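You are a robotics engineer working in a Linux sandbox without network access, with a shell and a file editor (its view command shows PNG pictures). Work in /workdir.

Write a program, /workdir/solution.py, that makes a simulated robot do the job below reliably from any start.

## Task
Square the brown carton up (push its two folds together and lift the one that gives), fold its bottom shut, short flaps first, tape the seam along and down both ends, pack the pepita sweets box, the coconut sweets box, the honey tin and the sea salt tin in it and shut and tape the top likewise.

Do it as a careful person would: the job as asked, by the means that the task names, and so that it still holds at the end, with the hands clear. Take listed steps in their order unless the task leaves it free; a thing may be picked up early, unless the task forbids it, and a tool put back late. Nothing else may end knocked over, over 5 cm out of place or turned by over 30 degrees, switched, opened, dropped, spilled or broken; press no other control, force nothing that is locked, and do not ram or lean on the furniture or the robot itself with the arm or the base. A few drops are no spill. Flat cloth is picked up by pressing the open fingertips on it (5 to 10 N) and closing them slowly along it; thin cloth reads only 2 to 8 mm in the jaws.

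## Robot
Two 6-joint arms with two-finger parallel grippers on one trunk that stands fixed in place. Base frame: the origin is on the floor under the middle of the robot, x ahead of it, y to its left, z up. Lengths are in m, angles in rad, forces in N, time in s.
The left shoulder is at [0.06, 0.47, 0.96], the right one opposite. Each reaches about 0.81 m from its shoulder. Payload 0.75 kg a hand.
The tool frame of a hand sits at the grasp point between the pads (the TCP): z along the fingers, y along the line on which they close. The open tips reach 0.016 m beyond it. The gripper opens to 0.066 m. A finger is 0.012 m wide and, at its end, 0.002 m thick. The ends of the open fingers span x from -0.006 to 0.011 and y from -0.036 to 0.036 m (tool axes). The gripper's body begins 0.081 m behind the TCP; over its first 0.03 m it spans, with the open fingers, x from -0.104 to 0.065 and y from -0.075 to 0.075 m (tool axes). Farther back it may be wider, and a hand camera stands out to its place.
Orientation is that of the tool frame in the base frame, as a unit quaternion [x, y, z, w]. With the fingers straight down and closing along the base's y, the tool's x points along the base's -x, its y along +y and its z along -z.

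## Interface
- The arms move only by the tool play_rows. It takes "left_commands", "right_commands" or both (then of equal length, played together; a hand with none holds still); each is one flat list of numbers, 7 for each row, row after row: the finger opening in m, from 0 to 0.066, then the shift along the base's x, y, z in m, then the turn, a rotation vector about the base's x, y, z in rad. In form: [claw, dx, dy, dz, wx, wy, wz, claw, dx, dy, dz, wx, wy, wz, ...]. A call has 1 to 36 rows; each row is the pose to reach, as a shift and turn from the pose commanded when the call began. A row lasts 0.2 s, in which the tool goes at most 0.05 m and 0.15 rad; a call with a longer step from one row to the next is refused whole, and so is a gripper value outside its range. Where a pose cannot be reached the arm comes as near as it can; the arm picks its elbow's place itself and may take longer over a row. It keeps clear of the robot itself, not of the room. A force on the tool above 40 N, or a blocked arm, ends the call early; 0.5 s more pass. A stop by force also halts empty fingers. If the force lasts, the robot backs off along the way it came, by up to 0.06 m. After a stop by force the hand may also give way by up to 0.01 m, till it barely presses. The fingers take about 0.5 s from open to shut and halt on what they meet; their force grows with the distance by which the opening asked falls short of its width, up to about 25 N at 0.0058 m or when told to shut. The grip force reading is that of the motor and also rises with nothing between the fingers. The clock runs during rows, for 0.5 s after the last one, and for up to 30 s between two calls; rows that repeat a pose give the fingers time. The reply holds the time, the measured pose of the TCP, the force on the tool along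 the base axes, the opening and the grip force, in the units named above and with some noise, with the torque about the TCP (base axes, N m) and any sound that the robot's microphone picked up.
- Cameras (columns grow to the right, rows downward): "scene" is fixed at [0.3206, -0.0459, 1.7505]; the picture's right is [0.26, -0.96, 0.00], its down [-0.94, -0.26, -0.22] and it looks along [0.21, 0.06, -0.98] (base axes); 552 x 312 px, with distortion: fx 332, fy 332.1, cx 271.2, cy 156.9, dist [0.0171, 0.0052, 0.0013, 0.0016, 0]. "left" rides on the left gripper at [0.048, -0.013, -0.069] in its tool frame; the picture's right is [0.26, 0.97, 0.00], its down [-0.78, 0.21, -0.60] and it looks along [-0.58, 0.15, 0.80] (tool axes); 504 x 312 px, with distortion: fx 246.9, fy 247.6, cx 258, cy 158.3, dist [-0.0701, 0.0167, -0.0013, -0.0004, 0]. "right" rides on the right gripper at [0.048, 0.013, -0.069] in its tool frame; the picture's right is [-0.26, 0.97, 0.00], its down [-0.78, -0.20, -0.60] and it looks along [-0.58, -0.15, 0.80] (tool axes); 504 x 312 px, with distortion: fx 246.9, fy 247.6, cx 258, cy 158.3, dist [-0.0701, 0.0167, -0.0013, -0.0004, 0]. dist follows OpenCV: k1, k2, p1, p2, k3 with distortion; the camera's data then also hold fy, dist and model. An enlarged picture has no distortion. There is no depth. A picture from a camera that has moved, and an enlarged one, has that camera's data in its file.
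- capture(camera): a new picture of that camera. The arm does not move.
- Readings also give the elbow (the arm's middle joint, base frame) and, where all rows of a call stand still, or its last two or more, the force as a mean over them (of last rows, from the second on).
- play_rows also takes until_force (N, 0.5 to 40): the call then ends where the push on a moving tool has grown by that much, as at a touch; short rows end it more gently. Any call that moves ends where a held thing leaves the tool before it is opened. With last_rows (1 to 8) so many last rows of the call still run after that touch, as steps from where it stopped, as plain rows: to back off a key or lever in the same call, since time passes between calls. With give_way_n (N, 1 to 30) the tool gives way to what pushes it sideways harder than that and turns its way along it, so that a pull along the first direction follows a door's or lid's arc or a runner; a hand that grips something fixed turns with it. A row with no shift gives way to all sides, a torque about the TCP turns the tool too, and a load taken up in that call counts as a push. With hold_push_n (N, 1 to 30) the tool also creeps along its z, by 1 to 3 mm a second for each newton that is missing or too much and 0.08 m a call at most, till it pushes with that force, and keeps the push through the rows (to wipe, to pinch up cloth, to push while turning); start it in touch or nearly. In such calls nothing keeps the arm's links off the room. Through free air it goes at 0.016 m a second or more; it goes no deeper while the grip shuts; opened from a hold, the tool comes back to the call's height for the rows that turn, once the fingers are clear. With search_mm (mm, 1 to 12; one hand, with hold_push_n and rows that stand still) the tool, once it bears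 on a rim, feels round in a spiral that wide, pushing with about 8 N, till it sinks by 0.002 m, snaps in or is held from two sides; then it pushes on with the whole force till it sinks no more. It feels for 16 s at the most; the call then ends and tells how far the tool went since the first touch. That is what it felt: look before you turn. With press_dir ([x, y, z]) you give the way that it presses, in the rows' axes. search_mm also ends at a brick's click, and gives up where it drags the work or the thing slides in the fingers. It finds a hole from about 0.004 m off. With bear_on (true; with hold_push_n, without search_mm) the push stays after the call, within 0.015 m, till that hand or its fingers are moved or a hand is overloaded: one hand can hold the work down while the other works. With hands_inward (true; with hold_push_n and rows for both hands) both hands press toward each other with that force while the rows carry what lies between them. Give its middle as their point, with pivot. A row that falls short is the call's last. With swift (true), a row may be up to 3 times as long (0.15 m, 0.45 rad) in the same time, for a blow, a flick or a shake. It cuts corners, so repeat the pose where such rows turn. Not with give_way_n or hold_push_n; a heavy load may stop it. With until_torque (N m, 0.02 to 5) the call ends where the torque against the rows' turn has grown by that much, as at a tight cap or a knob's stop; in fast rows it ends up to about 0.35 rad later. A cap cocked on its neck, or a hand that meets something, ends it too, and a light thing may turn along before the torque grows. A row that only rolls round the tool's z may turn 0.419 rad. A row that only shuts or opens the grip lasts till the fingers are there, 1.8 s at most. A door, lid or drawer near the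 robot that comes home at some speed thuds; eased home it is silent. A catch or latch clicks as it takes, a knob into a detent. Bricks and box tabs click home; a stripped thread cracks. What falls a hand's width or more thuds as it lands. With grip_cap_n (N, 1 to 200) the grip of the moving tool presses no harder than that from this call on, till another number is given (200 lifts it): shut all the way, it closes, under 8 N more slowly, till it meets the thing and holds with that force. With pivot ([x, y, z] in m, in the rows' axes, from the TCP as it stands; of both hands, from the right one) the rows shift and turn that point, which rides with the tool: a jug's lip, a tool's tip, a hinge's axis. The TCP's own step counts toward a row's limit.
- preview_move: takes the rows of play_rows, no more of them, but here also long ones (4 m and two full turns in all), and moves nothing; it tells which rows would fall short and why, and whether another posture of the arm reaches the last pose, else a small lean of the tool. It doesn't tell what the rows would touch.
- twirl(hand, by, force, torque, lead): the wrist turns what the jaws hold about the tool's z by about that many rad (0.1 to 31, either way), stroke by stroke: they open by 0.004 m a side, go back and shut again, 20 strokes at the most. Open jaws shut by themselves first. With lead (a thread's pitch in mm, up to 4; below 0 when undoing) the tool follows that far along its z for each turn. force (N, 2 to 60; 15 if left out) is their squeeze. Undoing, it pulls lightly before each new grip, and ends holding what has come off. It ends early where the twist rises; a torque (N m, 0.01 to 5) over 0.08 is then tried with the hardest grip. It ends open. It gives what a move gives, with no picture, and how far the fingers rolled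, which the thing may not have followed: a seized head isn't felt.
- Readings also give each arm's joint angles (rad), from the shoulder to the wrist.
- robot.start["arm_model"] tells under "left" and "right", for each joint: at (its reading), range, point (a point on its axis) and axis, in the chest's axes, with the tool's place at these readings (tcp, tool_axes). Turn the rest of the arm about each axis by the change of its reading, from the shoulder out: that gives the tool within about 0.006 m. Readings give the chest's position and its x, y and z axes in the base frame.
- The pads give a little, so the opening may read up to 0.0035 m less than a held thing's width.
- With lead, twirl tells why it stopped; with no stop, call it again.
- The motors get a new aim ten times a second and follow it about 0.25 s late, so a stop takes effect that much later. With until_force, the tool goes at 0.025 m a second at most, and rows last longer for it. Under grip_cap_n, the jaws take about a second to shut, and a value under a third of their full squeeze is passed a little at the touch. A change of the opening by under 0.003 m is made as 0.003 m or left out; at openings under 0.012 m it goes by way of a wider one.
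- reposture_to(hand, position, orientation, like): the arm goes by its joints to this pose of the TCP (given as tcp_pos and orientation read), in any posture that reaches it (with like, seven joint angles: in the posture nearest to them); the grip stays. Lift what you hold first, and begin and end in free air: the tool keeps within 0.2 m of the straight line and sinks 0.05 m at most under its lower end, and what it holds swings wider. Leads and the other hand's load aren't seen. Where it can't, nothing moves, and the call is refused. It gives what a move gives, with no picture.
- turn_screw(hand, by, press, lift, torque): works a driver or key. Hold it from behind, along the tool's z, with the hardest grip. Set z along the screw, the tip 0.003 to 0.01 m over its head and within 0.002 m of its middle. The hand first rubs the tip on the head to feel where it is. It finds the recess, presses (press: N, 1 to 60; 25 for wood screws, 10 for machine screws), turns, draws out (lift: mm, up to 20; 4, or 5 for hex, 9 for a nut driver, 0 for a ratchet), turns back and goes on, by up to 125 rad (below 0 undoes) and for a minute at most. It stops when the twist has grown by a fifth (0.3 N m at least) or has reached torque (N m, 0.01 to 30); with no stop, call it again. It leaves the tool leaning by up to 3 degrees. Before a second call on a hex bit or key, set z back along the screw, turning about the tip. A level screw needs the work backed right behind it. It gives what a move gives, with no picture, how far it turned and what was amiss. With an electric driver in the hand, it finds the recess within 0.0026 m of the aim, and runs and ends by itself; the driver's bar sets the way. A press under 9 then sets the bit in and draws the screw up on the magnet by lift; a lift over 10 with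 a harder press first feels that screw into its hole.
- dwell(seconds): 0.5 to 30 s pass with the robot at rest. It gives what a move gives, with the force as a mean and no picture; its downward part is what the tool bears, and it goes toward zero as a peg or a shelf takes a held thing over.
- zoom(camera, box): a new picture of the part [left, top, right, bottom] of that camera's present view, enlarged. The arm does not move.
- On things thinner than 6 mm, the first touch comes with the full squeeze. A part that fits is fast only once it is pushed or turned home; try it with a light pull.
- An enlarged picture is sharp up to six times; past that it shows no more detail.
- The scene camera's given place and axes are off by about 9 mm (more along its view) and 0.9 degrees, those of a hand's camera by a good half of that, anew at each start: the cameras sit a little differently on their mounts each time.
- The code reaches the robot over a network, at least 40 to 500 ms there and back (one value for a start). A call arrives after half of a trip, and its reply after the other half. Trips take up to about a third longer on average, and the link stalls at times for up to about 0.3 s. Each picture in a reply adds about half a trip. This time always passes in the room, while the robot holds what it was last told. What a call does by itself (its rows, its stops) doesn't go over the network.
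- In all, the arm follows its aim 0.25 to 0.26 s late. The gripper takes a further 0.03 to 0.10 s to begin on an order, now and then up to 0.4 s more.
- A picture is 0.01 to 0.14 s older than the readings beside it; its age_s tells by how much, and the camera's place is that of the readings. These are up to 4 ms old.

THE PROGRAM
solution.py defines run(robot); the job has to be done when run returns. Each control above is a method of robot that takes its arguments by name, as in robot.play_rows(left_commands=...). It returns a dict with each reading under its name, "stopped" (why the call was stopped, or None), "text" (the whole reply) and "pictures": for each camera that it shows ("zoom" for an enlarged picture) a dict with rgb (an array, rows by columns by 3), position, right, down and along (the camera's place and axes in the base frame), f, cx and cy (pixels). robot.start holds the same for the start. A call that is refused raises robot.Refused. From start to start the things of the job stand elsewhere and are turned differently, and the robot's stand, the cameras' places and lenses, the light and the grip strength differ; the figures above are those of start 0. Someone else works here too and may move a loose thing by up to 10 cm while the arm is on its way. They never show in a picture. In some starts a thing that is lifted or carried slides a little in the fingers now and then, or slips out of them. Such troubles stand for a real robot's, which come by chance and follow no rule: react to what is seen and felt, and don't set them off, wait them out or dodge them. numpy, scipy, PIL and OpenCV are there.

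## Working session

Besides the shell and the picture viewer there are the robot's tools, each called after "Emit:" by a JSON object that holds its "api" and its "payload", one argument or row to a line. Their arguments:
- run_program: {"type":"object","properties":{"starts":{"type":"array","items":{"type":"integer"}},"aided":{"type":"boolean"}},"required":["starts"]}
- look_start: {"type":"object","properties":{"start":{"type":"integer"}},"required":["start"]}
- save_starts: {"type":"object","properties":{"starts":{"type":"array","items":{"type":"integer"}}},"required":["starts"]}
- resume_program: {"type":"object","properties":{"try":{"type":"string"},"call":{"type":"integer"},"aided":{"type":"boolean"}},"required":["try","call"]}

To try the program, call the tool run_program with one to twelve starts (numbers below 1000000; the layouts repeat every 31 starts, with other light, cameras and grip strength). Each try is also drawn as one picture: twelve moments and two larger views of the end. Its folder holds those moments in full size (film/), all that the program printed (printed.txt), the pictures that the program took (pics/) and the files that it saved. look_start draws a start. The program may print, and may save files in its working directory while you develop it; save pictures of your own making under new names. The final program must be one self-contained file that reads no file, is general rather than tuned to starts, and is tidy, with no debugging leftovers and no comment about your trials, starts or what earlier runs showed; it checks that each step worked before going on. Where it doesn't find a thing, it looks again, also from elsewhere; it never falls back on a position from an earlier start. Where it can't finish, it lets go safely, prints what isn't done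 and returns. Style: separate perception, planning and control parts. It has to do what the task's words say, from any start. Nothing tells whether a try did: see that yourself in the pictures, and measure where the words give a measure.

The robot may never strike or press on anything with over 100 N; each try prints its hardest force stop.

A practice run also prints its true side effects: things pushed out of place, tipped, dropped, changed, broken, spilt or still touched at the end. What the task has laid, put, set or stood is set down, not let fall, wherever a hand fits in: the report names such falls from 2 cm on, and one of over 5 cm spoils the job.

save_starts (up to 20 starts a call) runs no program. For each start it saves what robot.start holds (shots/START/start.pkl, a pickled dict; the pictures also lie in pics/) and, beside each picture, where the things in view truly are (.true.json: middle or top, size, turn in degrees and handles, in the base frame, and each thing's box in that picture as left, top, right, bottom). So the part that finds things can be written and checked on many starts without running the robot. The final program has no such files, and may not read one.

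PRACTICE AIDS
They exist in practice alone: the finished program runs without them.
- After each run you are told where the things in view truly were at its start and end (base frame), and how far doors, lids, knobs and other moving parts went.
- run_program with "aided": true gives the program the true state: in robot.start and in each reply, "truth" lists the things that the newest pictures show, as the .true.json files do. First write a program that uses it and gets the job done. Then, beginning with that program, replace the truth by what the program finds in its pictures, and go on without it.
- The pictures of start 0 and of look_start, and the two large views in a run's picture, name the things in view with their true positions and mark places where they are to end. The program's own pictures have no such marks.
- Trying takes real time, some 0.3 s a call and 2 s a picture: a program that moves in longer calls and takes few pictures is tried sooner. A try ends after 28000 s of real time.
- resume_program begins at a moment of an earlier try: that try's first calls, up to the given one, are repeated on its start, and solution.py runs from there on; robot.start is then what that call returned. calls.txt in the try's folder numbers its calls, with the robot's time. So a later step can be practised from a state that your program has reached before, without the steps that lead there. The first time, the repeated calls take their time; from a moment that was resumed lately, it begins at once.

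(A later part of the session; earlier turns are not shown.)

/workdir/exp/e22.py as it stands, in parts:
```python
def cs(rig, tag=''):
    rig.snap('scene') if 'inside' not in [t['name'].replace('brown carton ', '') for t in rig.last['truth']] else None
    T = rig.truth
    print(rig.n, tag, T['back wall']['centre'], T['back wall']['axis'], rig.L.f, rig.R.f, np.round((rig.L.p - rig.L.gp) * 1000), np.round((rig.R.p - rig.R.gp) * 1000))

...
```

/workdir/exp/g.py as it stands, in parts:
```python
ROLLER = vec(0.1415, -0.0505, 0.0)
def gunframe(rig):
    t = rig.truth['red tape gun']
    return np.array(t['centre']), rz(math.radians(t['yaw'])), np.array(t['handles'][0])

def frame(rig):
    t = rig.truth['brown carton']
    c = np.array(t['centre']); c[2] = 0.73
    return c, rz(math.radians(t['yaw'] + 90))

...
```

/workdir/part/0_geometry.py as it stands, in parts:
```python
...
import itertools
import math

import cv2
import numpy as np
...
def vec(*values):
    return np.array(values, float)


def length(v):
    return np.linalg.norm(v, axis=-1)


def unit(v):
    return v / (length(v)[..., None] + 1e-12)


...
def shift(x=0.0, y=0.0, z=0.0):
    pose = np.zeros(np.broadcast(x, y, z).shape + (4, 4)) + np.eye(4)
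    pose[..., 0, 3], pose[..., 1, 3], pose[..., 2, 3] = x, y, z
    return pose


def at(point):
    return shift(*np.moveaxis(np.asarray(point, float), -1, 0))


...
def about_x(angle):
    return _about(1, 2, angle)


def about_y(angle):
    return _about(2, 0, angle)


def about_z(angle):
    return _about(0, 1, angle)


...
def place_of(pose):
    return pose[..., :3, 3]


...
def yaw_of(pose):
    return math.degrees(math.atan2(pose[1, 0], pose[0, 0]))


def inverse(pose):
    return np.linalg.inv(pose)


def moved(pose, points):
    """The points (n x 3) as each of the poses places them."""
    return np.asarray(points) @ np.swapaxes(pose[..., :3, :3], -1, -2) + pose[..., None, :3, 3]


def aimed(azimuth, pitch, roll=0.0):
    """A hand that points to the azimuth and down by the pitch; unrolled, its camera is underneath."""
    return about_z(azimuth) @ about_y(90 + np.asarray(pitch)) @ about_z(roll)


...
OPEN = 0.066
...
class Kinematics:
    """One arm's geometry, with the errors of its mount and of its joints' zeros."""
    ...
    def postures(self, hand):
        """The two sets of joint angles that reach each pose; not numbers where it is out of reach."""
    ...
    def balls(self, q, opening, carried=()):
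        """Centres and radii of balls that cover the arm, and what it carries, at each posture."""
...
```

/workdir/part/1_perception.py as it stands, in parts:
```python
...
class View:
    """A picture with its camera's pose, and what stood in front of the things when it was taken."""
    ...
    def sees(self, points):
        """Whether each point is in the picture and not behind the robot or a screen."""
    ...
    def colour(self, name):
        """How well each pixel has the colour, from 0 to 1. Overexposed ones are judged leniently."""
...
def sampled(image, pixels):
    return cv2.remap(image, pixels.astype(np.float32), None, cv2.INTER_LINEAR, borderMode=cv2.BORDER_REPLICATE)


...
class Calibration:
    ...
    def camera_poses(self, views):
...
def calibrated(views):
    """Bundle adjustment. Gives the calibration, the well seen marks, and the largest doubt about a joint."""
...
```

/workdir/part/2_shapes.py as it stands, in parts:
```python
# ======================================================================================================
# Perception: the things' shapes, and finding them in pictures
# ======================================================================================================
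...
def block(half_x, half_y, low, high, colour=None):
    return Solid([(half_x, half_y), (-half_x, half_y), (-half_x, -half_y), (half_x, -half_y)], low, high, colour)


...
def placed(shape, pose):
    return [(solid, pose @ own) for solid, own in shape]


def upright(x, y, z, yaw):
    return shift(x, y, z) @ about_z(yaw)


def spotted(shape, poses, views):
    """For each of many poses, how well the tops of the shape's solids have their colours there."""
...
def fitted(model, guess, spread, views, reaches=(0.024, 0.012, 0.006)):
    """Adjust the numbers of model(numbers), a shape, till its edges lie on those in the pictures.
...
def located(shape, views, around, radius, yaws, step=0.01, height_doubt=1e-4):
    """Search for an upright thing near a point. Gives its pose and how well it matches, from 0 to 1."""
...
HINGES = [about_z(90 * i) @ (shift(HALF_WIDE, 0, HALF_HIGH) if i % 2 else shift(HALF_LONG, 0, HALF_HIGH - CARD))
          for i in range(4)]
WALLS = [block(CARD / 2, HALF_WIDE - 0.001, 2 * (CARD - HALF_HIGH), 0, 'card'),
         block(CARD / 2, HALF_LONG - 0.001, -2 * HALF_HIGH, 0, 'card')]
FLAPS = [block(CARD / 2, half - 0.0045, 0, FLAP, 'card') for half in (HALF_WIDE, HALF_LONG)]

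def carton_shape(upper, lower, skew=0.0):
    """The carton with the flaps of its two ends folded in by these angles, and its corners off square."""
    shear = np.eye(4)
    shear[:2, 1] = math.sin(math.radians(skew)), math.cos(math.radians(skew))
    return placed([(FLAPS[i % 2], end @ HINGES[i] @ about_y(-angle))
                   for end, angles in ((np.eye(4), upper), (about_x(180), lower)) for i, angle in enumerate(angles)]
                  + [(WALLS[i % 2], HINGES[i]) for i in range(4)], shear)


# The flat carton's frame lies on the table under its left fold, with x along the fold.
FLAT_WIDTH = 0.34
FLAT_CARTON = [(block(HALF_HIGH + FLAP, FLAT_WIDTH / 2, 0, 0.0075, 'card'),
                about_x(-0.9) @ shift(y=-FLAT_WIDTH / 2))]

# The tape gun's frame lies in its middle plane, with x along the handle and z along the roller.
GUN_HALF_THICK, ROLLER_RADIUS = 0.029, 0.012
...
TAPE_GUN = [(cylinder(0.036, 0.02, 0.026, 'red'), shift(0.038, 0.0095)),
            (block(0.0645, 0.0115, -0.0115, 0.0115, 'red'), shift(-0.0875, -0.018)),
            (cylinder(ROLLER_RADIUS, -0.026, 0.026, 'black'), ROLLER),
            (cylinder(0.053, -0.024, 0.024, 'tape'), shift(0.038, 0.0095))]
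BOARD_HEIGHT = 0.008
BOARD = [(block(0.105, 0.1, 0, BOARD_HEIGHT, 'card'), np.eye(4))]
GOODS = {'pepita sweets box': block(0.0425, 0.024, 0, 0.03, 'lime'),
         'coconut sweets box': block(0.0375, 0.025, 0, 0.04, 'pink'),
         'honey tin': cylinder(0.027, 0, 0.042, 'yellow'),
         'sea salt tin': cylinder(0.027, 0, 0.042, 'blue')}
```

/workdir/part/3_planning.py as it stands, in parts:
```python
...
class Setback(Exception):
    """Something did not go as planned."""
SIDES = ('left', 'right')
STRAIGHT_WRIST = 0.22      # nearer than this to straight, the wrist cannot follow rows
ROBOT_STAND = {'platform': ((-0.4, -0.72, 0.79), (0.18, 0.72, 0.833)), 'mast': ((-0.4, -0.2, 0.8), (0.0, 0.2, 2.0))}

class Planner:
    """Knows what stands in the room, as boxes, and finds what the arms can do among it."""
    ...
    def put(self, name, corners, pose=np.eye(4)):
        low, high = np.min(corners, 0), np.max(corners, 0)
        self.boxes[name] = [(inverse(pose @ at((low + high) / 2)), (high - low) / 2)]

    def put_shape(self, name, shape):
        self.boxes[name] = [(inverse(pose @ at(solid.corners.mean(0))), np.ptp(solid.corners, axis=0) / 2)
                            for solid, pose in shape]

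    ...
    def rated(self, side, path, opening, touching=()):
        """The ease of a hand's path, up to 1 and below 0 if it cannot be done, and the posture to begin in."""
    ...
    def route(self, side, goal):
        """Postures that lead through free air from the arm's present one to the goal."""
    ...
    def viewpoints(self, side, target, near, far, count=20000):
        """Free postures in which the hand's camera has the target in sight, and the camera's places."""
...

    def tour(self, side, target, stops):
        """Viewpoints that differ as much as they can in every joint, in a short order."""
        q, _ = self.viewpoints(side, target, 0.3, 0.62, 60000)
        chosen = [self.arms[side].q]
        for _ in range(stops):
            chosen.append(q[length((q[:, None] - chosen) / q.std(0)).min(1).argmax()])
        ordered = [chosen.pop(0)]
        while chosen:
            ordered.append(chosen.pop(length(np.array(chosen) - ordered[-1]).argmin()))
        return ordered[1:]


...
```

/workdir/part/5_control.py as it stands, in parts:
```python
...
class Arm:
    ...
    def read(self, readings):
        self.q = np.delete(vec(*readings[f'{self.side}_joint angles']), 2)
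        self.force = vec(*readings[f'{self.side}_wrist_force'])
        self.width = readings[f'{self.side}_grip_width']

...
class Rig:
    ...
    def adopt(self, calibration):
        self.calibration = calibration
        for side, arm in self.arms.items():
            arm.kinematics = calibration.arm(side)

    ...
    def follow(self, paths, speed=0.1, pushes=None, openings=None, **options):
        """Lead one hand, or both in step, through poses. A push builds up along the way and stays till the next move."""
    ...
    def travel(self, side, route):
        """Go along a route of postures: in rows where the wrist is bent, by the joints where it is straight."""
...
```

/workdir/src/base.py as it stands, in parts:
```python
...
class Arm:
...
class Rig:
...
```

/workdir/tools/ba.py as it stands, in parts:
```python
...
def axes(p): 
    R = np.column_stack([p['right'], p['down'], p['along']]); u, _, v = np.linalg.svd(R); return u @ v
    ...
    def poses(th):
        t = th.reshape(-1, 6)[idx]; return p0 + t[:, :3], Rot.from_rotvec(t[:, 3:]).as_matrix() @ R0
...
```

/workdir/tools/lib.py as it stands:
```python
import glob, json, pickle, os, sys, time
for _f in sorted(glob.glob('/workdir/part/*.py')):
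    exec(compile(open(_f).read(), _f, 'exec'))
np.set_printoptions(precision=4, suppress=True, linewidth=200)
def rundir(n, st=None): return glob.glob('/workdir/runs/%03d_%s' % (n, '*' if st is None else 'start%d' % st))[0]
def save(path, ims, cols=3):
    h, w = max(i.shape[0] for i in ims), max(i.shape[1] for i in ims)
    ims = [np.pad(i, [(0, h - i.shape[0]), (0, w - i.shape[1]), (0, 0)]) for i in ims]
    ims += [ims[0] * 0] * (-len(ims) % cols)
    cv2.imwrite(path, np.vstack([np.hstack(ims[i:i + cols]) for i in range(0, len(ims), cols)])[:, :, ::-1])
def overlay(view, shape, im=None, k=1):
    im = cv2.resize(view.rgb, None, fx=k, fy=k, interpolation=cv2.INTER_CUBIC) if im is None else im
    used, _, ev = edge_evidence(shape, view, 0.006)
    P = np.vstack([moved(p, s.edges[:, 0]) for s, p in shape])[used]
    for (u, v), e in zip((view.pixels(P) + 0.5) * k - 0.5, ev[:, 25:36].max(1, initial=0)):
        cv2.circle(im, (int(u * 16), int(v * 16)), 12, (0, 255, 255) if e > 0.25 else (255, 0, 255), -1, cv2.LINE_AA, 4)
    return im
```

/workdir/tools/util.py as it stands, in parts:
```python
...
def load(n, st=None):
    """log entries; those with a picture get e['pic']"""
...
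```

```bash
cd /workdir && cut -c1-150 runs/014_start3/printed.txt | head -8; cut -c1-130 runs/023_start3/printed.txt | head -14
cat > part/6_lookout.py <<'EOF'
class Lookout:
    """Takes pictures with the fixed camera and with the free hands, and keeps track of where things are."""

    def __init__(self, rig, planner):
        self.rig, self.planner = rig, planner
        self.overview = View(rig.robot.start['pictures']['scene'], 'scene')
        self.table_z = self.table_front = None
        self.poses, self.shapes = {}, {}

    def go(self, side, q):
        self.rig.travel(side, self.planner.route(side, q))

    def note(self, name, shape, pose):
        self.poses[name], self.shapes[name] = pose, placed(shape, pose)
        self.planner.put_shape(name, self.shapes[name])

    def forget(self, name):
        self.shapes.pop(name, None)
        self.planner.forget(name)

    def hand_view(self, side, q):
        self.go(side, q)
        self.rig.follow({side: self.rig.arms[side].goal}, openings={side: OPEN})
        return self.rig.view(side)

    def scene_view(self, target, radius):
        pixels = self.overview.pixels(target + radius * np.vstack([np.eye(3), -np.eye(3)]) @ self.overview.pose[:3, :3].T)
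        half = self.overview.size / 2 * np.clip((np.ptp(pixels, axis=0) / self.overview.size).max(), 1 / 6, 1)
        middle = np.clip(pixels.mean(0), half, self.overview.size - half)
        return self.rig.view('scene', np.r_[middle - half, middle + half])

    def views_of(self, target, radius, hands, elsewhere=False, steepness=0.5):
        """Pictures of a place from these hands, which keep out of the fixed camera's way, and from that."""
        views = []
        for side in hands:
            arm = self.rig.arms[side]
            q, eyes = self.planner.viewpoints(side, target, 0.16 + radius, 0.34 + radius)
            if len(q):
                centres, radii = arm.kinematics.balls(q, OPEN)
                aside = (length(np.cross(centres - target, unit(self.overview.eye - target))) - radii).min(1)
                way = np.abs(q - arm.q).max(1)
                cost = (np.abs(way - 1.2 * elsewhere) + 30 * np.maximum(radius - aside, 0)
                        + 20 * np.maximum(steepness - unit(eyes - target)[:, 2], 0))
                views.append(self.hand_view(side, q[cost.argmin()]))
        return views + [self.scene_view(target, radius)]

    def screened(self, views, *looked_for):
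        for view in views:
            view.screens = [part for name, shape in self.shapes.items() if name not in looked_for for part in shape]
            view.screens.append(PLATFORM)
        return views

    def survey(self):
        """Calibrate the arms and cameras, then find the table and all that is on it."""
        self.planner.put('table', [(0.18, -1, 0), (1.4, 1, 0.85)])
        self.planner.put('leaflet', [(0.58, -1, 0), (1.4, 1, 1.04)])
        for side in SIDES:
            self.go(side, RESTING)
        size = self.overview.size
        views = [self.rig.view('scene', np.r_[size * corner, size * corner + size / 2])
                 for corner in itertools.product((0, 0.5), repeat=2)]
        views.append(self.scene_view(vec(0.75, -0.2, 0.85), 0.2))
        for stops in (6, 4, 4):
            for side, target in zip(SIDES, (vec(0.55, 0.05, 0.75), vec(0.55, -0.35, 0.75))):
                tour = self.planner.tour(side, [target, vec(0.68, -0.2, 0.8)], stops)
                views += [self.hand_view(side, q) for q in tour]
                self.go(side, RESTING)
            calibration, marks, doubt = calibrated(views)
            if doubt < 0.002:
                break
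        else:
            raise Setback('the pictures do not fit together')
        self.rig.adopt(calibration)
        for view, pose in zip(views, calibration.camera_poses(views)):
            view.balls = moved(pose @ inverse(view.pose), view.balls[0]), view.balls[1]
            view.pose = pose
        self.take_stock(self.screened(views), marks)

    def take_stock(self, views, marks):
        front, right, left = table_extent(views, NOMINAL_TABLE_Z)
        middle = vec(front + 0.2, (left + right) / 2, NOMINAL_TABLE_Z)
        pose, _ = located(FLAT_CARTON, views, middle + 0.17 * Y, 0.18, range(-45, 46, 6), 0.015, 0.01)
        self.note('carton', FLAT_CARTON, pose)
        self.table_z = middle[2] = pose[2, 3]
        self.table_front, right, left = table_extent(views, self.table_z)
        self.planner.put('table', [(self.table_front, right, 0), (1.4, left, self.table_z)])
        self.planner.put('leaflet', *leaflet_extent(marks, middle))
        pose, _ = located(TAPE_GUN, views, middle + [0, -0.3, GUN_HALF_THICK], 0.25, range(-50, 51, 10), 0.012)
        self.note('tape gun', TAPE_GUN, pose)
        for name, solid in GOODS.items():
            pose, _ = located([(solid, np.eye(4))], views, middle + [0, 0.33, BOARD_HEIGHT], 0.27, yaws_of(name))
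            self.note(name, [(solid, np.eye(4))], pose)
        among = np.mean([place_of(self.poses[name]) for name in GOODS], 0) - BOARD_HEIGHT * Z
        self.note('board', BOARD, located(BOARD, self.screened(views), among, 0.05, range(0, 180, 6))[0])

    def find(self, name, shape, hands, yaws, radius, height_doubt=1e-4):
        """Look for an upright thing around its last known place, and again from elsewhere if need be."""
        last, views = self.poses[name], []
        middle = np.mean([moved(pose, solid.corners).mean(0) for solid, pose in placed(shape, last)], 0)
        for look in range(3):
            views = self.screened(views[:-1] + self.views_of(middle, radius + 0.04 * look, hands, look > 0), name)
            pose, match = located(shape, views, place_of(last), 0.12 + 0.08 * look, yaws, height_doubt=height_doubt)
            if match > 0.45:
                self.note(name, shape, pose)
                return pose
        raise Setback(f'the {name} is not to be seen')

    def find_carton(self, expected, hands=SIDES, radius=0.12):
        """Look for the opened carton, which is expected to be as given but may stand elsewhere."""
        views = []
        for look in range(3):
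            views = views[:-1] + self.views_of(place_of(expected.pose), 0.17 + 0.03 * look, hands, look > 0)
            carton, match = measured_carton(expected, self.screened(views, 'carton'), radius, self.table_front)
            if match > 0.3:
                self.note('carton', carton.shape, carton.pose)
                return carton
        raise Setback('the carton is not as it should be')


EOF
python3 - <<'EOF'
s=open('/workdir/part/2_shapes.py').read()
a,b=s.index('def carton_shape'),s.index('# The flat carton')
s=s[:a]+'''class Carton(NamedTuple):
    """The opened carton: its pose, how far the flaps of its two ends are folded in, and how far it is off square."""

    pose: np.ndarray
    upper: tuple = (0, 0, 0, 0)
    lower: tuple = (0, 0, 0, 0)
    skew: float = 0.0

    @property
    def shear(self):
        shear = np.eye(4)
        shear[:2, 1] = math.sin(math.radians(self.skew)), math.cos(math.radians(self.skew))
        return shear

    @property
    def shape(self):
        ends = (np.eye(4), self.upper), (about_x(180), self.lower)
        flaps = [(FLAPS[i % 2], end @ HINGES[i] @ about_y(-angles[i])) for end, angles in ends for i in range(4)]
        return placed(flaps + [(WALLS[i % 2], HINGES[i]) for i in range(4)], self.shear)


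def spun(pose, dx, dy, yaw):
    """The pose shifted level and turned about the upright through its own origin."""
    return at(place_of(pose)) @ upright(dx, dy, 0, yaw) @ at(-place_of(pose)) @ pose


def measured_carton(expected, views, radius, table_front):
    """Fit the carton's place, turn, skew and upper flaps. Gives it and how well it matches, from 0 to 1."""
    def carton(values):
        return Carton(spun(expected.pose, *values[:3]), tuple(values[4:]), expected.lower, values[3])

    def model(values):
        return placed(carton(values).shape, carton(values).pose)

    offsets = np.linspace(-radius, radius, 17)
    tries = np.array(list(itertools.product(offsets, offsets, np.linspace(-400, 400, 9) * radius)))
    tries = tries[expected.pose[0, 3] + tries[:, 0] > table_front]
    votes = spotted(expected.shape, spun(expected.pose, *tries.T), views)
    found = []
    for start in (np.zeros(3), tries[votes.argmax()]):
        values = np.r_[start, expected.skew, expected.upper]
        for reaches in ((0.035, 0.024), (0.024, 0.012, 0.006)):
            values, _, support = fitted(model, np.r_[values[:4], expected.upper], (0.02, 0.02, 10, 3) + (8,) * 4,
                                        views, reaches)
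        found.append((carton(values), support[:, 0].sum() / (support[:, 1].sum() + 20)))
    return max(found, key=lambda carton_and_match: carton_and_match[1])


'''+s[b:]+'''def yaws_of(name):
    return [0] if name.endswith('tin') else range(0, 180, 15)


NOMINAL_TABLE_Z = 0.73
PLATFORM = block(0.29, 0.7, 0.81, 0.833), shift(-0.11)


def table_extent(views, height):
    """The x of the table's front edge and the y of its right and left edges."""
    xs, ys = np.arange(0.15, 0.9, 0.005), np.arange(-1.05, 0.75, 0.01)
    points = np.stack(np.broadcast_arrays(xs[:, None], ys, height), -1)
    seen = [view.sees(points.reshape(-1, 3)).reshape(len(xs), -1)
            & (sampled(view.smooth, view.pixels(points)).min(2) < 0.9) for view in views]
    votes = sum(mask * sampled(view.colour('table'), view.pixels(points)) for view, mask in zip(views, seen))
    top = cv2.morphologyEx((votes > 0.5 * sum(seen)).astype(np.uint8), cv2.MORPH_OPEN, np.ones((5, 3)))
    _, labels, stats, _ = cv2.connectedComponentsWithStats(top)
    if len(stats) < 2:
        raise Setback('the table is not to be seen')
    top = labels == 1 + stats[1:, cv2.CC_STAT_AREA].argmax()
    across = ys[top.sum(0) > 0.25 * top.sum(0).max()]
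    return xs[top.sum(1) > 0.25 * top.sum(1).max()][0], across[0], across[-1]


def leaflet_extent(marks, table_point):
    """A box round the leaflet that leans back behind the work: its corners and its pose."""
    offsets = marks - table_point
    marks = marks[(offsets > (0.1, -0.45, 0.06)).all(1) & (offsets < (0.5, 0.45, 0.35)).all(1)]
    if len(marks) < 20:
        return [(0.17, -0.3, 0), (0.5, 0.3, 0.3)], at(table_point)
    terms, weights = np.c_[np.ones(len(marks)), marks[:, 2] - table_point[2]], np.ones(len(marks))
    for _ in range(6):
        foot, lean = np.linalg.lstsq(terms * weights[:, None], marks[:, 0] * weights, rcond=None)[0]
        weights = 1 / (1 + ((terms @ (foot, lean) - marks[:, 0]) / 0.015) ** 2)
    right, left = np.percentile(marks[weights > 0.3, 1], (2, 98))
    pose = shift(foot, 0, table_point[2]) @ about_y(math.degrees(math.atan(lean)))
    return [(-0.005, right - 0.04, 0), (0.2, left + 0.04, 0.33)], pose


'''
open('/workdir/part/2_shapes.py','w').write(s)
s=open('/workdir/part/0_geometry.py').read().replace('import math\n','import math\nfrom typing import NamedTuple\n')
open('/workdir/part/0_geometry.py','w').write(s)
s=open('/workdir/part/3_planning.py').read()
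s=s.replace('''    def tour(self, side, target, stops):
        """Viewpoints that differ as much as they can in every joint, in a short order."""
        q, _ = self.viewpoints(side, target, 0.3, 0.62, 60000)
        chosen = [self.arms[side].q]
        for _ in range(stops):
''','''    def tour(self, side, targets, stops):
        """So many viewpoints for each target, as different as can be in every joint, in a short order."""
        chosen = [self.arms[side].q]
        for q in [self.viewpoints(side, target, 0.3, 0.62, 60000)[0] for target in targets] * stops:
''').replace("ROBOT_STAND = ","RESTING = vec(0.1, -0.5, 1.9, 0, 1.4, 0)\nROBOT_STAND = ")
open('/workdir/part/3_planning.py','w').write(s)
EOF
```

```text
[ 0.5  7.6 -1.5] [ 2.3 -8.5 -0.7] [ 10. -28.  -2.] 39 20 KW=169.1 LW=10.9 ([0.491, -0.044, 0.737], -86.0, 3)
[ 1.2  8.  -1. ] [ 1.  -7.8  0.4] [  8. -23.  -2.] 40 35 KW=169.1 LW=10.9 ([0.49, -0.044, 0.747], -86.0, 9)
[-0.1  3.8 -1.9] [ 0.4 -3.9 -0.1] [  6. -15.  -0.] 41 50 KW=131.8 LW=48.2 ([0.488, -0.049, 0.733], -86.0, 1)
[-0.5  5.  -1.5] [ 0.4 -3.7  1.7] [  7. -11.   3.] 42 65 KW=112.3 LW=67.7 ([0.485, -0.052, 0.733], -85.0, 0)
[ 0.8  2.8 -1.3] [-1.  -3.6  2.3] [ 5. -6.  4.] 43 80 KW=94.3 LW=85.7 ([0.483, -0.055, 0.733], -85.0, 1)
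[ 0.2  4.3 -2.1] [-2.3 -6.3  3.2] [  8. -11.   3.] 44 88 KW=88.4 LW=91.6 ([0.485, -0.055, 0.733], -84.0, 1)
[-1.1  2.9 -1.8] [ 3.2 -0.8  1.8] [ 2. -1.  3.] 47 75 KW=97.8 LW=82.2 RW=82.2 ([0.481, -0.058, 0.733], -85.0, 1)
[-0.1  2.1 -0.9] [ 1.9 -1.1  1.6] [ 4. -2.  6.] 48 60 KW=112.3 LW=67.7 RW=67.7 ([0.481, -0.058, 0.733], -85.0, 1)
[ 0.8 -1.3 -2.6] [3.5 0.2 2.7] 45 10 KW=79.9 LW=100.1 RW=100.1 ([0.482, -0.06, 0.749], -83.0, 10)
[ 2.3 -1.2 -3.2] [ 2.8 -0.7  0.5] 46 20 KW=68.7 LW=111.3 RW=111.3 ([0.483, -0.066, 0.767], -83.0, 21)
[-0.6  1.8 -3.1] [ 1.6 -1.1 -0.8] 47 30 KW=59.5 LW=120.5 RW=120.5 ([0.483, -0.071, 0.783], -84.0, 31)
[-0.5  1.8 -2.1] [ 1.3 -1.1  0.4] 48 40 KW=49.8 LW=130.2 RW=130.2 ([0.484, -0.08, 0.797], -83.0, 41)
[-2.   7.3  1. ] [ 3.3 -5.2 -1.4] 49 50 KW=45 LW=135 RW=135 ([0.492, -0.087, 0.811], -84.0, 52)
[-2.4  7.1  0.1] [ 2.5 -4.5 -1.2]
[ 1.   0.2 -1.7] [ 1.2 -1.1  0.2] 52 40 KW=49.5 LW=130.5 RW=130.5 ([0.484, -0.081, 0.798], -84.0, 42)
[ 0.3 -0.1  0.9] [ 1.1 -0.7  0.3] 53 30 KW=59 LW=121 RW=121 ([0.483, -0.071, 0.786], -84.0, 33)
[0.8 0.4 0.3] [ 0.8 -0.4  0.3] 54 20 KW=68.5 LW=111.5 RW=111.5 ([0.483, -0.064, 0.77], -84.0, 23)
[-0.6  3.4 -0.2] [ 1.6  0.1 -0.2] 55 10 KW=78.9 LW=101.1 RW=101.1 ([0.483, -0.06, 0.752], -84.0, 12)
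[-2.   1.2  0.5] [1.  0.6 0.7] 56 0 KW=88.3 LW=91.7 RW=91.7 ([0.481, -0.062, 0.733], -83.0, 0)
[ 1.5  0.5 -0.5] 57  KW=90.8 LW=89.2 RW=89.2 ([0.48, -0.063, 0.732], -83.0, 0)
[ 1.7  0.7 -1.2] 58  KW=91.6 LW=88.4 RW=88.4 ([0.48, -0.063, 0.732], -83.0, 0)
[ 0.6  0.3 -1. ] 59  KW=91.7 LW=88.3 RW=88.3 ([0.481, -0.064, 0.732], -83.0, 0)
```

```bash
cd /workdir && cat > part/4_strokes.py <<'EOF'
# ======================================================================================================
# Planning: the hands' paths for each piece of work
# ======================================================================================================

def raised(pose, height):
    return shift(z=height) @ pose


def backed(pose, distance):
    return pose @ shift(z=-distance)


def joined(*paths):
    return np.concatenate([np.reshape(path, (-1, 4, 4)) for path in paths])


def slid(start, end, count=13):
    """Poses from one to another that is shifted and turned about the upright."""
    part = np.linspace(0, 1, count)
    return at(part[:, None] * place_of(end - start)) @ spun(start, 0, 0, part * yaw_of(end @ inverse(start)))


def in_folds(flat, hold, wall, tilt=0.0):
    """Both hands' closed tips in the folds, with the right wall lifted by `wall` and the lowest one by `tilt`."""
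    wall, tilt = np.broadcast_arrays(wall, tilt)
    foot = -0.2 * np.cos(np.radians(tilt))
    left = shift(hold['along'], 0, CARD + 0.2 * np.sin(np.radians(tilt))) @ about_x(0.35 * tilt)
    right = shift(hold['along'], foot - 0.14 * np.cos(np.radians(wall)), CARD + 0.14 * np.sin(np.radians(wall)))
    return {'left': flat @ left @ aimed(-90, hold['left'][0], -90) @ about_y(hold['left'][1]),
            'right': flat @ right @ aimed(90, hold['right'][0], 90) @ about_y(hold['right'][1])}


# From the flat carton's frame to that of the squared one, which lies with its bottom toward the robot.
LYING = shift(0, -0.1, HALF_WIDE + CARD / 2) @ about_y(-90) @ about_z(90)
ON_FLAPS, ON_BOTTOM = HALF_HIGH + FLAP, HALF_HIGH + CARD


def pinch(carton, flap, along, depth, lean, roll):
    """A hand that has a flap between its fingers, in the carton's frame."""
    hinge = at(moved(carton.shear, [place_of(HINGES[flap])])[0]) @ about_z(90 * flap - carton.skew * (1 - flap % 2))
    return hinge @ about_y(-carton.upper[flap]) @ shift(0, along, FLAP - depth) @ aimed(90, 90 - lean, roll)


def standing_up(lying, table_z, end, yaw):
    """The carton's poses as it is tipped up over its far edge, brought to `end` and turned by `yaw`."""
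    part = np.linspace(0, 1, 19)
    tip = 90 * np.minimum(part * 1.3, 1)
    middle = place_of(lying) + part[:, None] * (end - place_of(lying))
    middle[:, 2] = table_z + ON_FLAPS * np.sin(np.radians(tip)) + (lying[2, 3] - table_z) * np.cos(np.radians(tip))
    return at(middle) @ about_z(yaw * part ** 2) @ at(-place_of(lying)) @ lying @ about_x(tip)


def on_flap(flap, angle, radius, along=0.0):
    """The point on a flap's outer face, as a pose with the carton's axes."""
    return at(place_of(HINGES[flap] @ about_y(-np.asarray(angle)) @ shift(0.003, along, radius)))


def folding_shorts(angles):
    """The left hand's open tips on the near flap and the right hand's inner finger on the far one."""
    angles = np.asarray(angles)
    return {'left': on_flap(NEAR, angles, 0.052) @ aimed(0, np.clip(angles, 20, 40)),
            'right': shift(0.03) @ on_flap(FAR, angles, 0.052, np.interp(angles, (30, 80), (0, 0.035))) @ aimed(90, 62)}


def astride_far_wall(inside, depth, opening, lean):
    """The right hand with its inner fingertip so far inside the far wall and under its hinge."""
    return (shift(HALF_LONG - inside, 0.04, HALF_HIGH - CARD - depth) @ about_y(-lean)
            @ shift(opening / 2) @ aimed(90, 62))


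def holding_near_short(angle=93):
    return on_flap(NEAR, angle, 0.05, -0.03) @ aimed(0, 38)


def folding_right_long(angles):
    return on_flap(RIGHT, angles, 0.048, 0.03) @ aimed(90, np.clip(angles, 15, 50))


def hooking_left_long(angles):
    return shift(y=-OPEN / 2) @ on_flap(LEFT, angles, np.interp(angles, (0, 90), (0.05, 0.039)), 0.055) @ aimed(0, 45)


# The hand on the tape gun's handle, in the gun's frame; the handle's end bears on the hand at a pitch of 52.
def on_handle(pitch=52):
    return shift(-0.045, -0.018, -0.002) @ aimed(0, pitch) @ FINGERTIPS


def roller_at(x, z, pitch):
    """The tape gun's pose in the carton's frame, its roller at x along the seam and z over the shut face."""
    return shift(x, 0, z + HALF_HIGH + 0.003) @ about_y(pitch) @ about_x(90) @ inverse(ROLLER)


TAPE_STROKE = {'onto': [(0.15, 0.0, 70), (0.135, -0.06, 80)],
               'up': [(0.115, -0.06, 80), (0.115, 0.0, 80)],
               'over': [(0.1, 0.012, 78), (0.03, 0.012, 65)],
               'along': [(-0.04, 0.012, 50), (-0.1, 0.012, 25)],
               'down': [(-0.115, 0.0, 25), (-0.115, -0.06, 25)],
               'cut': [(-0.115, -0.065, 65)],
               'off': [(-0.15, -0.06, 55), (-0.15, 0.03, 45)]}


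def beside_seam():
    return shift(0.0, 0.05, HALF_HIGH + 0.003) @ aimed(-80, 32)


def squeezing_sides(gap, roll, pitch):
    """The left hand's closed tips and the right hand's open ones on the long walls, for turning over."""
    return {'left': shift(0, HALF_WIDE + 0.002 + gap, -0.01) @ aimed(-90, pitch),
            'right': shift(0, -HALF_WIDE - 0.002 - gap, -0.01) @ aimed(90, pitch, 180 - roll)}


EOF
cat > tools/world.py <<'EOF'
exec(open('/workdir/tools/lib.py').read())
def layout(st):
    """true-ish layout of a saved start"""
    f='/workdir/shots/%d/layout.pkl'%st
    if os.path.exists(f): return pickle.load(open(f,'rb'))
    S=pickle.load(open('/workdir/shots/%d/start.pkl'%st,'rb')); T={}
    for c in ('left','right','scene'):
        T.update({t['name']:t for t in json.load(open('/workdir/shots/%d/pics/000_%s.true.json'%(st,c)))['things']})
    v=View(S['pictures']['scene'],'scene'); v.balls=tuple(map(np.concatenate,zip(*[Arm(s,S).balls() for s in SIDES]))); v.screens=[PLATFORM]
    P={n:upright(*T[n]['centre'][:2],.738,T[n]['yaw']) for n in GOODS}
    t=T.get('brown carton')
    P['carton']=upright(*t['centre'][:2],.73,t['yaw']+90)@shift(y=.1) if t else located(FLAT_CARTON,[v],vec(.56,-.06,.73),.08,range(-30,31,5))[0]
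    c=place_of(P['carton']@shift(y=-.1)); t=T.get('red tape gun')
    P['tape gun']=upright(*t['centre'],t['yaw']) if t else located(TAPE_GUN,[v],c+[.04,-.38,.029],.08,range(-8,13,4))[0]
    P['board']=upright(*np.mean([place_of(P[n]) for n in GOODS],0)[:2],.73,T['honey tin']['yaw'])
    front={2:.33,19:.235,18:.21}.get(st) or table_extent([v],.73)[0]
    pickle.dump((P,front),open(f,'wb')); return P,front
def furnish(lookout,st):
    P,front=layout(st); pl=lookout.planner; y=(P['carton']@shift(y=-.1))[1,3]
    lookout.table_z,lookout.table_front=.73,front
    pl.put('table',[(front,y-.65,0),(1.4,y+.55,.73)]); pl.put('leaflet',[(-.005,y-.25,0),(.2,y+.25,.33)],shift(front+.41,0,.73)@about_y(29))
    for n,p in P.items(): lookout.note(n,{'carton':FLAT_CARTON,'tape gun':TAPE_GUN,'board':BOARD}.get(n) or [(GOODS[n],np.eye(4))],p)
def world(st):
    class R: start=pickle.load(open('/workdir/shots/%d/start.pkl'%st,'rb'))
    rig=Rig(R); lo=Lookout(rig,Planner(rig.arms)); furnish(lo,st); return lo
EOF
cat > /tmp/t.py <<'EOF'
exec(open('/workdir/tools/world.py').read())
for st in range(20):
    P,f=layout(st); print(st,'%.2f'%f,place_of(P['tape gun'])[:2].round(2),end=';  ')
print()
A=np.arange(-15,91,15); fs=folding_shorts(A); sq=squeezing_sides(0,np.linspace(0,180,13),4); sq2=squeezing_sides(0,-np.linspace(0,180,13),4)
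S={'Lshort':('left',fs['left']),'Rshort':('right',joined(fs['right'],astride_far_wall(.016,.025,.016,0))),'Lhold':('left',holding_near_short()),'Rlong':('right',folding_right_long(A)),'Lhook':('left',hooking_left_long(A)),
'tape':('right',roller_at(*np.vstack(list(TAPE_STROKE.values())).T)@on_handle()),'Lside':('left',beside_seam()),'Lturn':('left',joined(sq['left'],raised(sq['left'],-.045))),'Rturn':('right',sq['right']),'Rturn2':('right',sq2['right'])}
print(list(S))
for st in (3,9,4,7,17):
    lo=world(st); res=[]
    for x,y,az in itertools.product(max(lo.table_front+.11,.34)+np.arange(0,.1,.03),np.arange(-.26,-.05,.03),range(-40,11,10)):
        W=upright(x,y,.73+ON_FLAPS,az)
        e=[lo.planner.rated(s,W@p,.03,['carton'])[0] for s,p in S.values()]
        res.append((min(e[:-2]+[max(e[-2:])]),x,y,az,e))
    for r in sorted(res,reverse=True)[:3]: print(st,'front %.2f'%lo.table_front,np.round(r[:4],2),np.round(r[4],1))
EOF
time timeout 550 python3 /tmp/t.py
```

```text
0 0.37 [ 0.62 -0.54];  1 0.37 [ 0.56 -0.57];  2 0.33 [ 0.57 -0.47];  3 0.33 [ 0.57 -0.46];  4 0.35 [ 0.34 -0.63];  5 0.58 [ 0.49 -0.57];  6 0.26 [ 0.47 -0.55];  7 0.25 [ 0.46 -0.54];  8 0.26 [ 0.48 -0.59];  9 0.42 [ 0.58 -0.58];  10 0.32 [ 0.58 -0.5 ];  11 0.23 [ 0.44 -0.59];  12 0.33 [ 0.53 -0.5 ];  13 0.46 [ 0.5  -0.56];  14 0.39 [ 0.58 -0.55];  15 0.24 [ 0.45 -0.6 ];  16 0.34 [ 0.54 -0.5 ];  17 0.34 [ 0.5  -0.52];  18 0.21 [ 0.36 -0.64];  19 0.23 [ 0.4  -0.57];  
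['Lshort', 'Rshort', 'Lhold', 'Rlong', 'Lhook', 'tape', 'Lside', 'Lturn', 'Rturn', 'Rturn2']
3 front 0.33 [-9.    0.53 -0.05 10.  ] [-9.  -9.   0.7 -0.1 -9.  -9.   1.   0.  -0.2 -0.2]
3 front 0.33 [-9.    0.53 -0.05  0.  ] [ 0.9 -9.   1.   1.   0.8 -9.   1.  -0.  -0.2 -0.2]
3 front 0.33 [ -9.     0.53  -0.05 -10.  ] [ 1.  -9.   1.   1.   1.  -9.   1.  -0.8 -0.2 -0.2]
9 front 0.42 [-9.    0.62 -0.05 10.  ] [-9.  -9.  -9.  -9.  -9.  -9.   1.  -1.6 -9.  -9. ]
9 front 0.42 [-9.    0.62 -0.05  0.  ] [-9.  -9.   0.4 -9.  -9.  -9.   0.1 -9.  -0.3 -0.3]
9 front 0.42 [ -9.     0.62  -0.05 -10.  ] [ 0.4 -9.   1.  -9.  -9.  -9.  -9.  -9.  -0.2 -0.2]
4 front 0.35 [-9.    0.55 -0.05 10.  ] [-9.  -9.   0.4 -9.  -9.  -9.   1.  -0.1 -0.2 -0.2]
4 front 0.35 [-9.    0.55 -0.05  0.  ] [ 0.6 -9.   1.   0.9  0.2 -9.   1.  -0.3 -0.2 -0.2]
4 front 0.35 [ -9.     0.55  -0.05 -10.  ] [ 1.  -9.   1.   1.   1.  -9.   0.9 -9.  -0.2 -0.2]
7 front 0.25 [-9.    0.45 -0.05 10.  ] [ 0.7 -9.   1.   1.   0.7 -9.   0.7 -1.3 -0.2 -0.2]
7 front 0.25 [-9.    0.45 -0.05  0.  ] [ 1.  -9.   1.   1.   1.  -9.   1.  -0.6 -0.2 -0.2]
7 front 0.25 [ -9.     0.45  -0.05 -10.  ] [ 1.  -9.   1.   1.   1.  -9.   1.  -0.9 -0.2 -0.2]
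17 front 0.34 [-9.    0.54 -0.05 10.  ] [-9.  -9.   0.6 -9.  -9.  -9.   1.  -1.4 -0.2 -0.2]
17 front 0.34 [-9.    0.54 -0.05  0.  ] [ 0.7 -9.   1.   1.   0.6 -9.   1.  -1.8 -0.2 -0.2]
17 front 0.34 [ -9.     0.54  -0.05 -10.  ] [ 1.  -9.   1.   1.   1.  -9.   1.  -1.2 -0.2 -0.2]
real	0m14.935s
user	0m16.203s
sys	0m0.247s
```

```bash
cd /workdir && sed -i 's/{2:.33,19:.235,18:.21}/{2:.33,19:.235,18:.21,4:.21,5:.33,13:.27}/' tools/world.py && rm shots/*/layout.pkl && cat > /tmp/t.py <<'EOF'
exec(open('/workdir/tools/world.py').read())
A=np.arange(-15,91,15); fs=folding_shorts(A); sq=squeezing_sides(0,np.linspace(0,180,13),4); sq2=squeezing_sides(0,-np.linspace(0,180,13),4)
tp=np.vstack(list(TAPE_STROKE.values()))
S={'Lshort':('left',fs['left']),'Rshort':('right',joined(fs['right'],astride_far_wall(.016,.025,.016,0))),'Rlong':('right',folding_right_long(A)),'Lhook':('left',hooking_left_long(A)),
'tape':('right',roller_at(*tp.T)@on_handle()),'tape2':('right',roller_at(*tp[5:].T)@on_handle()),'Lside':('left',beside_seam()),'Lturn':('left',joined(sq['left'],raised(sq['left'],-.045))),'Rturn':('right',sq['right'])}
lo=world(4)
for n in list(lo.planner.boxes):
    if n not in('table','platform'): lo.planner.forget(n)
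print('y: 0 .. -0.32 step .04');print(' '*9+''.join(n.ljust(11) for n in S))
for az in (0,-15,-30,-45):
    for x in np.arange(.34,.56,.04):
        line='%3d %.2f '%(az,x)
        for s,p in S.values():
            for y in np.arange(0,-.33,-.04):
                e=lo.planner.rated(s,upright(x,y,.73+ON_FLAPS,az)@p,.03,['carton'])[0]
                line+='.' if e<-8 else '-' if e<=0 else str(min(9,int(e*10)))
            line+='  '
        print(line)
EOF
time timeout 550 python3 /tmp/t.py
```

```text
y: 0 .. -0.32 step .04
         Lshort     Rshort     Rlong      Lhook      tape       tape2      Lside      Lturn      Rturn      
  0 0.34 999-.....  899999999  999999999  999-.....  ........-  ........-  99754348.  2222221--  ---------  
  0 0.38 999......  .39999999  999999999  999......  ........-  ........-  99986682.  222222--.  ---------  
  0 0.42 999......  ...899999  999999999  999......  ........-  ........-  9999997..  22222---.  ---------  
  0 0.46 998......  .....2999  999999999  998......  ........-  ........-  999998...  2222---..  ---------  
  0 0.50 992......  .........  999999999  99.......  ......---  ......---  99999-...  221---...  ---------  
  0 0.54 99.......  .........  .99999999  99.......  .........  .....0---  9998-....  0---.....  ---------  
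-15 0.34 99998....  999999999  899999999  99998....  .........  30.......  9999999..  22222--..  ---------  
-15 0.38 99996....  999999999  999999999  99994....  .........  -........  9999993..  2222---..  ---------  
-15 0.42 99992....  .99999999  999999999  9999.....  .........  .........  999995...  221---...  ---------  
-15 0.46 9999.....  ..-999999  999999999  9999.....  .........  .........  99995....  1---.....  ---------  
-15 0.50 9997.....  .....2999  999999999  9995.....  .........  .........  9994.....  ---......  ---------  
-15 0.54 999......  .........  999999999  999......  .........  .........  97-......  -........  ---------  
-30 0.34 999999...  999999999  --0333358  999999...  .........  999997-..  999996...  220--....  ---------  
-30 0.38 999998...  999999999  -03678999  999997...  .........  99996-...  99997....  0---.....  ---------  
-30 0.42 999995...  999999999  035899999  99999-...  .........  9995-....  9996.....  ---......  ---------  
-30 0.46 79999....  699999999  358999999  99999....  .........  973-.....  994......  -........  ---------  
-30 0.50 69998....  ..8999999  579999999  89995....  .........  42-......  6........  .........  ---------  
-30 0.54 5799-....  ....-6999  799999999  9999.....  .........  0-.......  .........  .........  ---------  
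-45 0.34 3468999..  999999999  1--------  3589998..  ..-......  ..9999996  9996.....  --.......  ---------  
-45 0.38 0247897..  999999999  -----0-02  1479993..  .-.......  .-999999-  995......  .........  ---------  
-45 0.42 -024571..  999999999  -----2557  036999...  .........  .-999994.  82.......  .........  ---------  
-45 0.46 --0135...  999999999  ----14799  036998...  .........  ..99997-.  .........  .........  ---------  
-45 0.50 ----13...  599999999  ---036999  14899....  .........  ..99991..  .........  .........  ---------  
-45 0.54 -----....  ..9999999  ---148999  36992....  .........  ..9994-..  .........  .........  ---------  
real	0m1.850s
user	0m1.925s
sys	0m0.049s
```

```bash
cd /workdir && cat > /tmp/t.py <<'EOF'
exec(open('/workdir/tools/world.py').read())
np.set_printoptions(precision=2)
tp=np.vstack(list(TAPE_STROKE.values()))[[1,3,5,6,7,9,10]]; K=Kinematics('right')
Ws=[(.42,-.08,0),(.42,-.12,-15),(.42,-.15,-30),(.52,-.13,-30)]
Q=[K.postures(upright(x,y,.85,az)@roller_at(*tp.T)@on_handle())[0][:,2:] for x,y,az in Ws]
for i,t in enumerate(tp): print('%6.2f %5.2f %2d'%tuple(t),*['|'+' '.join('%5.2f'%v for v in q[i]) for q in Q])
log=pickle.load(open(rundir(42)+'/log.pkl','rb'))
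for e in log[1:14]:
    if 'right_joint angles' in e and 'right_commands' in e['kw']: print(e['n'],np.delete(e['right_joint angles'],2))
for x,y,az in Ws:
  for dz in (0,.065,-.045):
    p=squeezing_sides(0,0,4); print(x,y,az,dz,*[Kinematics(s).postures(upright(x,y,.85+dz,az)@p[s])[0] for s in SIDES])
EOF
python3 /tmp/t.py
```

```text
  0.14 -0.06 80 | 0.96  0.84  1.09  1.71 | 1.39  0.87  0.84  1.70 | 1.68  0.86  0.62  1.79 | 1.14  0.71  0.78  1.97
  0.12  0.00 80 | 0.89  0.78  1.17  1.84 | 1.32  0.76  0.93  1.87 | 1.59  0.68  0.72  2.03 | 1.05  0.60  0.88  2.13
  0.03  0.01 65 | 1.67  0.79  0.68  1.60 | 1.82  0.51  0.48  2.00 | 1.90 -0.12  0.41  2.75 | 1.55  0.15  0.47  2.42
 -0.04  0.01 50 | 2.11  0.42  0.20  1.87 | 2.10 -0.96  0.34 -2.88 | 2.00 -1.16  0.64 -2.53 | 1.78 -1.00  0.45 -2.80
 -0.10  0.01 25 | 2.44 -2.03  0.70 -2.02 | 2.23 -1.72  0.96 -2.16 | 1.95 -1.53  1.15 -2.26 | 1.85 -1.65  0.93 -2.29
 -0.12 -0.06 25 | 2.52 -2.22  0.91 -1.68 | 2.28 -1.84  1.04 -1.87 | 1.97 -1.59  1.17 -2.04 | 1.89 -1.76  0.98 -2.06
 -0.12 -0.07 65 | 2.21  0.93  0.24  1.56 | 2.19 -0.80  0.20 -2.79 | 2.09 -1.14  0.48 -2.26 | 1.86 -0.87  0.31 -2.67
197 [0.46 0.47 1.28 0.91 0.98 1.55]
198 [0.46 0.44 1.12 0.82 1.11 1.72]
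199 [0.65 0.02 1.75 0.89 0.68 1.46]
202 [ 1.58 -0.23  2.55  0.96 -0.72  1.23]
206 [ 1.67 -0.17  2.58  0.99 -0.8   1.3 ]
207 [ 1.59 -0.17  2.58  0.9  -0.74  1.36]
208 [ 1.59 -0.04  2.62  0.78 -0.85  1.53]
209 [ 1.36 -0.24  2.52  0.76 -0.38  1.55]
0.42 -0.08 0 0 [ 0.63  0.89  1.63  2.07  1.16 -2.61] [0.27 0.79 1.94 1.79 1.4  0.4 ]
0.42 -0.08 0 0.065 [ 0.63  0.73  1.68  2.02  1.11 -2.49] [0.27 0.6  2.   1.77 1.37 0.54]
0.42 -0.08 0 -0.045 [ 0.63  1.02  1.57  2.09  1.19 -2.66] [0.27 0.93 1.88 1.81 1.42 0.32]
0.42 -0.12 -15 0 [ 0.62  1.12  1.11  1.74  1.24 -2.24] [0.24 0.71 2.25 2.06 1.42 0.16]
0.42 -0.12 -15 0.065 [ 0.62  0.97  1.17  1.71  1.23 -2.14] [0.24 0.47 2.31 2.03 1.34 0.32]
0.42 -0.12 -15 -0.045 [ 0.62  1.23  1.02  1.75  1.25 -2.28] [0.24 0.87 2.18 2.07 1.46 0.07]
0.42 -0.15 -30 0 [0.63  nan  nan  nan  nan  nan] [ 0.31  0.69  2.49  2.41  1.53 -0.03]
0.42 -0.15 -30 0.065 [0.63  nan  nan  nan  nan  nan] [0.31 0.4  2.56 2.39 1.37 0.12]
0.42 -0.15 -30 -0.045 [0.63  nan  nan  nan  nan  nan] [ 0.31  0.88  2.4   2.41  1.61 -0.1 ]
0.52 -0.13 -30 0 [0.52  nan  nan  nan  nan  nan] [0.28 0.74 2.13 2.34 1.31 0.2 ]
0.52 -0.13 -30 0.065 [0.52  nan  nan  nan  nan  nan] [0.28 0.52 2.18 2.3  1.2  0.32]
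0.52 -0.13 -30 -0.045 [0.52  nan  nan  nan  nan  nan] [0.28 0.89 2.06 2.35 1.36 0.14]
```

```bash
cd /workdir
cat > /tmp/t.py <<'EOF'
exec(open('/workdir/tools/world.py').read())
tp=np.vstack(list(TAPE_STROKE.values()))
S={'tape%d'%g:('right',roller_at(*tp.T)@on_handle(g)) for g in (65,72,80,90,100)}
sq=squeezing_sides(0,np.linspace(0,180,13),12)
S['Rturn']=('right',sq['right']); S['Rturn2']=('right',squeezing_sides(0,-np.linspace(0,180,13),12)['right'])
lo=world(4)
for n in list(lo.planner.boxes):
    if n not in('table','platform'): lo.planner.forget(n)
print('y: 0 .. -0.32 step .04');print(' '*9+''.join(n.ljust(11) for n in S))
ch=lambda e:'.' if e<-8 else '-' if e<=0 else str(min(9,int(e*10)))
for az in (0,-15,-30):
    for x in np.arange(.34,.56,.05):
        print('%3d %.2f '%(az,x)+'  '.join(''.join(ch(lo.planner.rated(s,upright(x,y,.73+ON_FLAPS,az)@p,.03,['carton'])[0]) for y in np.arange(0,-.33,-.04)) for s,p in S.values()))
for x,y in ((.34,-.63),(.45,-.55),(.57,-.46),(.62,-.54)):
    print(x,y,*[Kinematics('right').postures(shift(x,y,.759)@on_handle(g))[0][2:].round(2) for g in (70,80,90)])
EOF
python3 /tmp/t.py; head -8 runs/036_start3/printed.txt | cut -c1-150
```

```text
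y: 0 .. -0.32 step .04
         tape65     tape72     tape80     tape90     tape100    Rturn      Rturn2     
  0 0.34 ........-  ........-  ........-  ---------  8882-----  776544456  775444456
  0 0.39 ........-  .......--  ...------  4573-----  99950----  777777777  777777777
  0 0.44 ......---  ...------  0254-----  79962----  489952001  777777777  777777777
  0 0.49 ...-2----  ..-72----  ..2841---  ..2674323  ..-367767  777777777  777777777
  0 0.54 .........  .........  .........  .........  .........  777777777  777777777
-15 0.34 .........  .........  .........  .........  .........  0--------  -----.---
-15 0.39 .........  .........  .........  ........-  ----11---  432211234  432111124
-15 0.44 .........  .........  .......--  ...--2---  3458940--  777777777  777666777
-15 0.49 .........  .......--  .....-1--  -024762--  899999521  777777777  777777777
-15 0.54 .......--  .....-21-  ..-038520  .37999854  .-4689998  777777777  777777777
-30 0.34 .........  .........  .........  .........  .........  ---------  ---------
-30 0.39 .........  .........  .........  .........  .........  ---------  ---------
-30 0.44 .........  .........  .........  .........  ......-0-  -0-----01  --------1
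-30 0.49 .........  .........  .........  .......-1  ...--1562  333334457  333333456
-30 0.54 .........  .........  ........-  .....-056  --0258998  777777777  777777777
0.34 -0.63 [ 2.51  1.25  0.27 -2.02] [ 2.42  0.39  0.31 -1.09] [ 2.32  0.    0.48 -0.65]
0.45 -0.55 [ 2.32  0.82  0.16 -1.14] [ 2.2   0.15  0.37 -0.44] [ 2.07  0.    0.61 -0.28]
0.57 -0.46 [ 1.91  0.02  0.32 -0.04] [ 1.76  0.01  0.59 -0.02] [ 1.59  0.    0.86 -0.02]
0.62 -0.54 [ 1.64  0.15  0.47 -0.31] [ 1.46  0.05  0.75 -0.21] [ 1.26  0.    1.03 -0.17]
179  KBF=37 KW=91.7 FBF=62 LBF=88 LW=88.3 RBF=87 ([0.414, -0.151, 0.851], 2.0, 90)
180 [ 0.4 -1.1 10.7] KBF=46 KW=91.7 FBF=90 LBF=90 LW=88.3 RBF=90 ([0.414, -0.151, 0.851], 2.0, 90)
181 [-1.4  1.1  4.5] KBF=57 KTF=2 KW=91.7 FBF=90 LBF=90 LW=88.3 RBF=90 ([0.414, -0.15, 0.851], 2.0, 90)
182 [-7.  10.7 16.8] KBF=90 KW=91.7 FBF=90 LBF=90 LW=88.3 RBF=90 ([0.415, -0.153, 0.851], 2.0, 90)
183 [-2.7  2.7 14.9] KBF=90 KTF=-2 KW=91.7 FBF=88 LBF=90 LW=88.3 RBF=90 ([0.415, -0.155, 0.851], 2.0, 90)
189  r p [ 0.5291 -0.4803  0.7565] err mm [-0.   1.3 -0.5] deg [-0.1  0.1  0.7] F [1.1 0.8 0.7] w 0.05 0.0 q [-0.07  0.57  2.12  2.67  0.27 -2.83]
192  [0.561, -0.461, 0.892] 6 pitch 47 roll 0 [-0. -1. -5.] [ 0.5  0.6 -6.2] [-0.1  0.2  0. ] 0.0216
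195  [0.572, -0.069, 1.007] 93 pitch 48 roll -1 [-3. -0. -1.] [-2.5 -2.1 -4.5] [-0.04  0.12 -0.01] 0.0216
```

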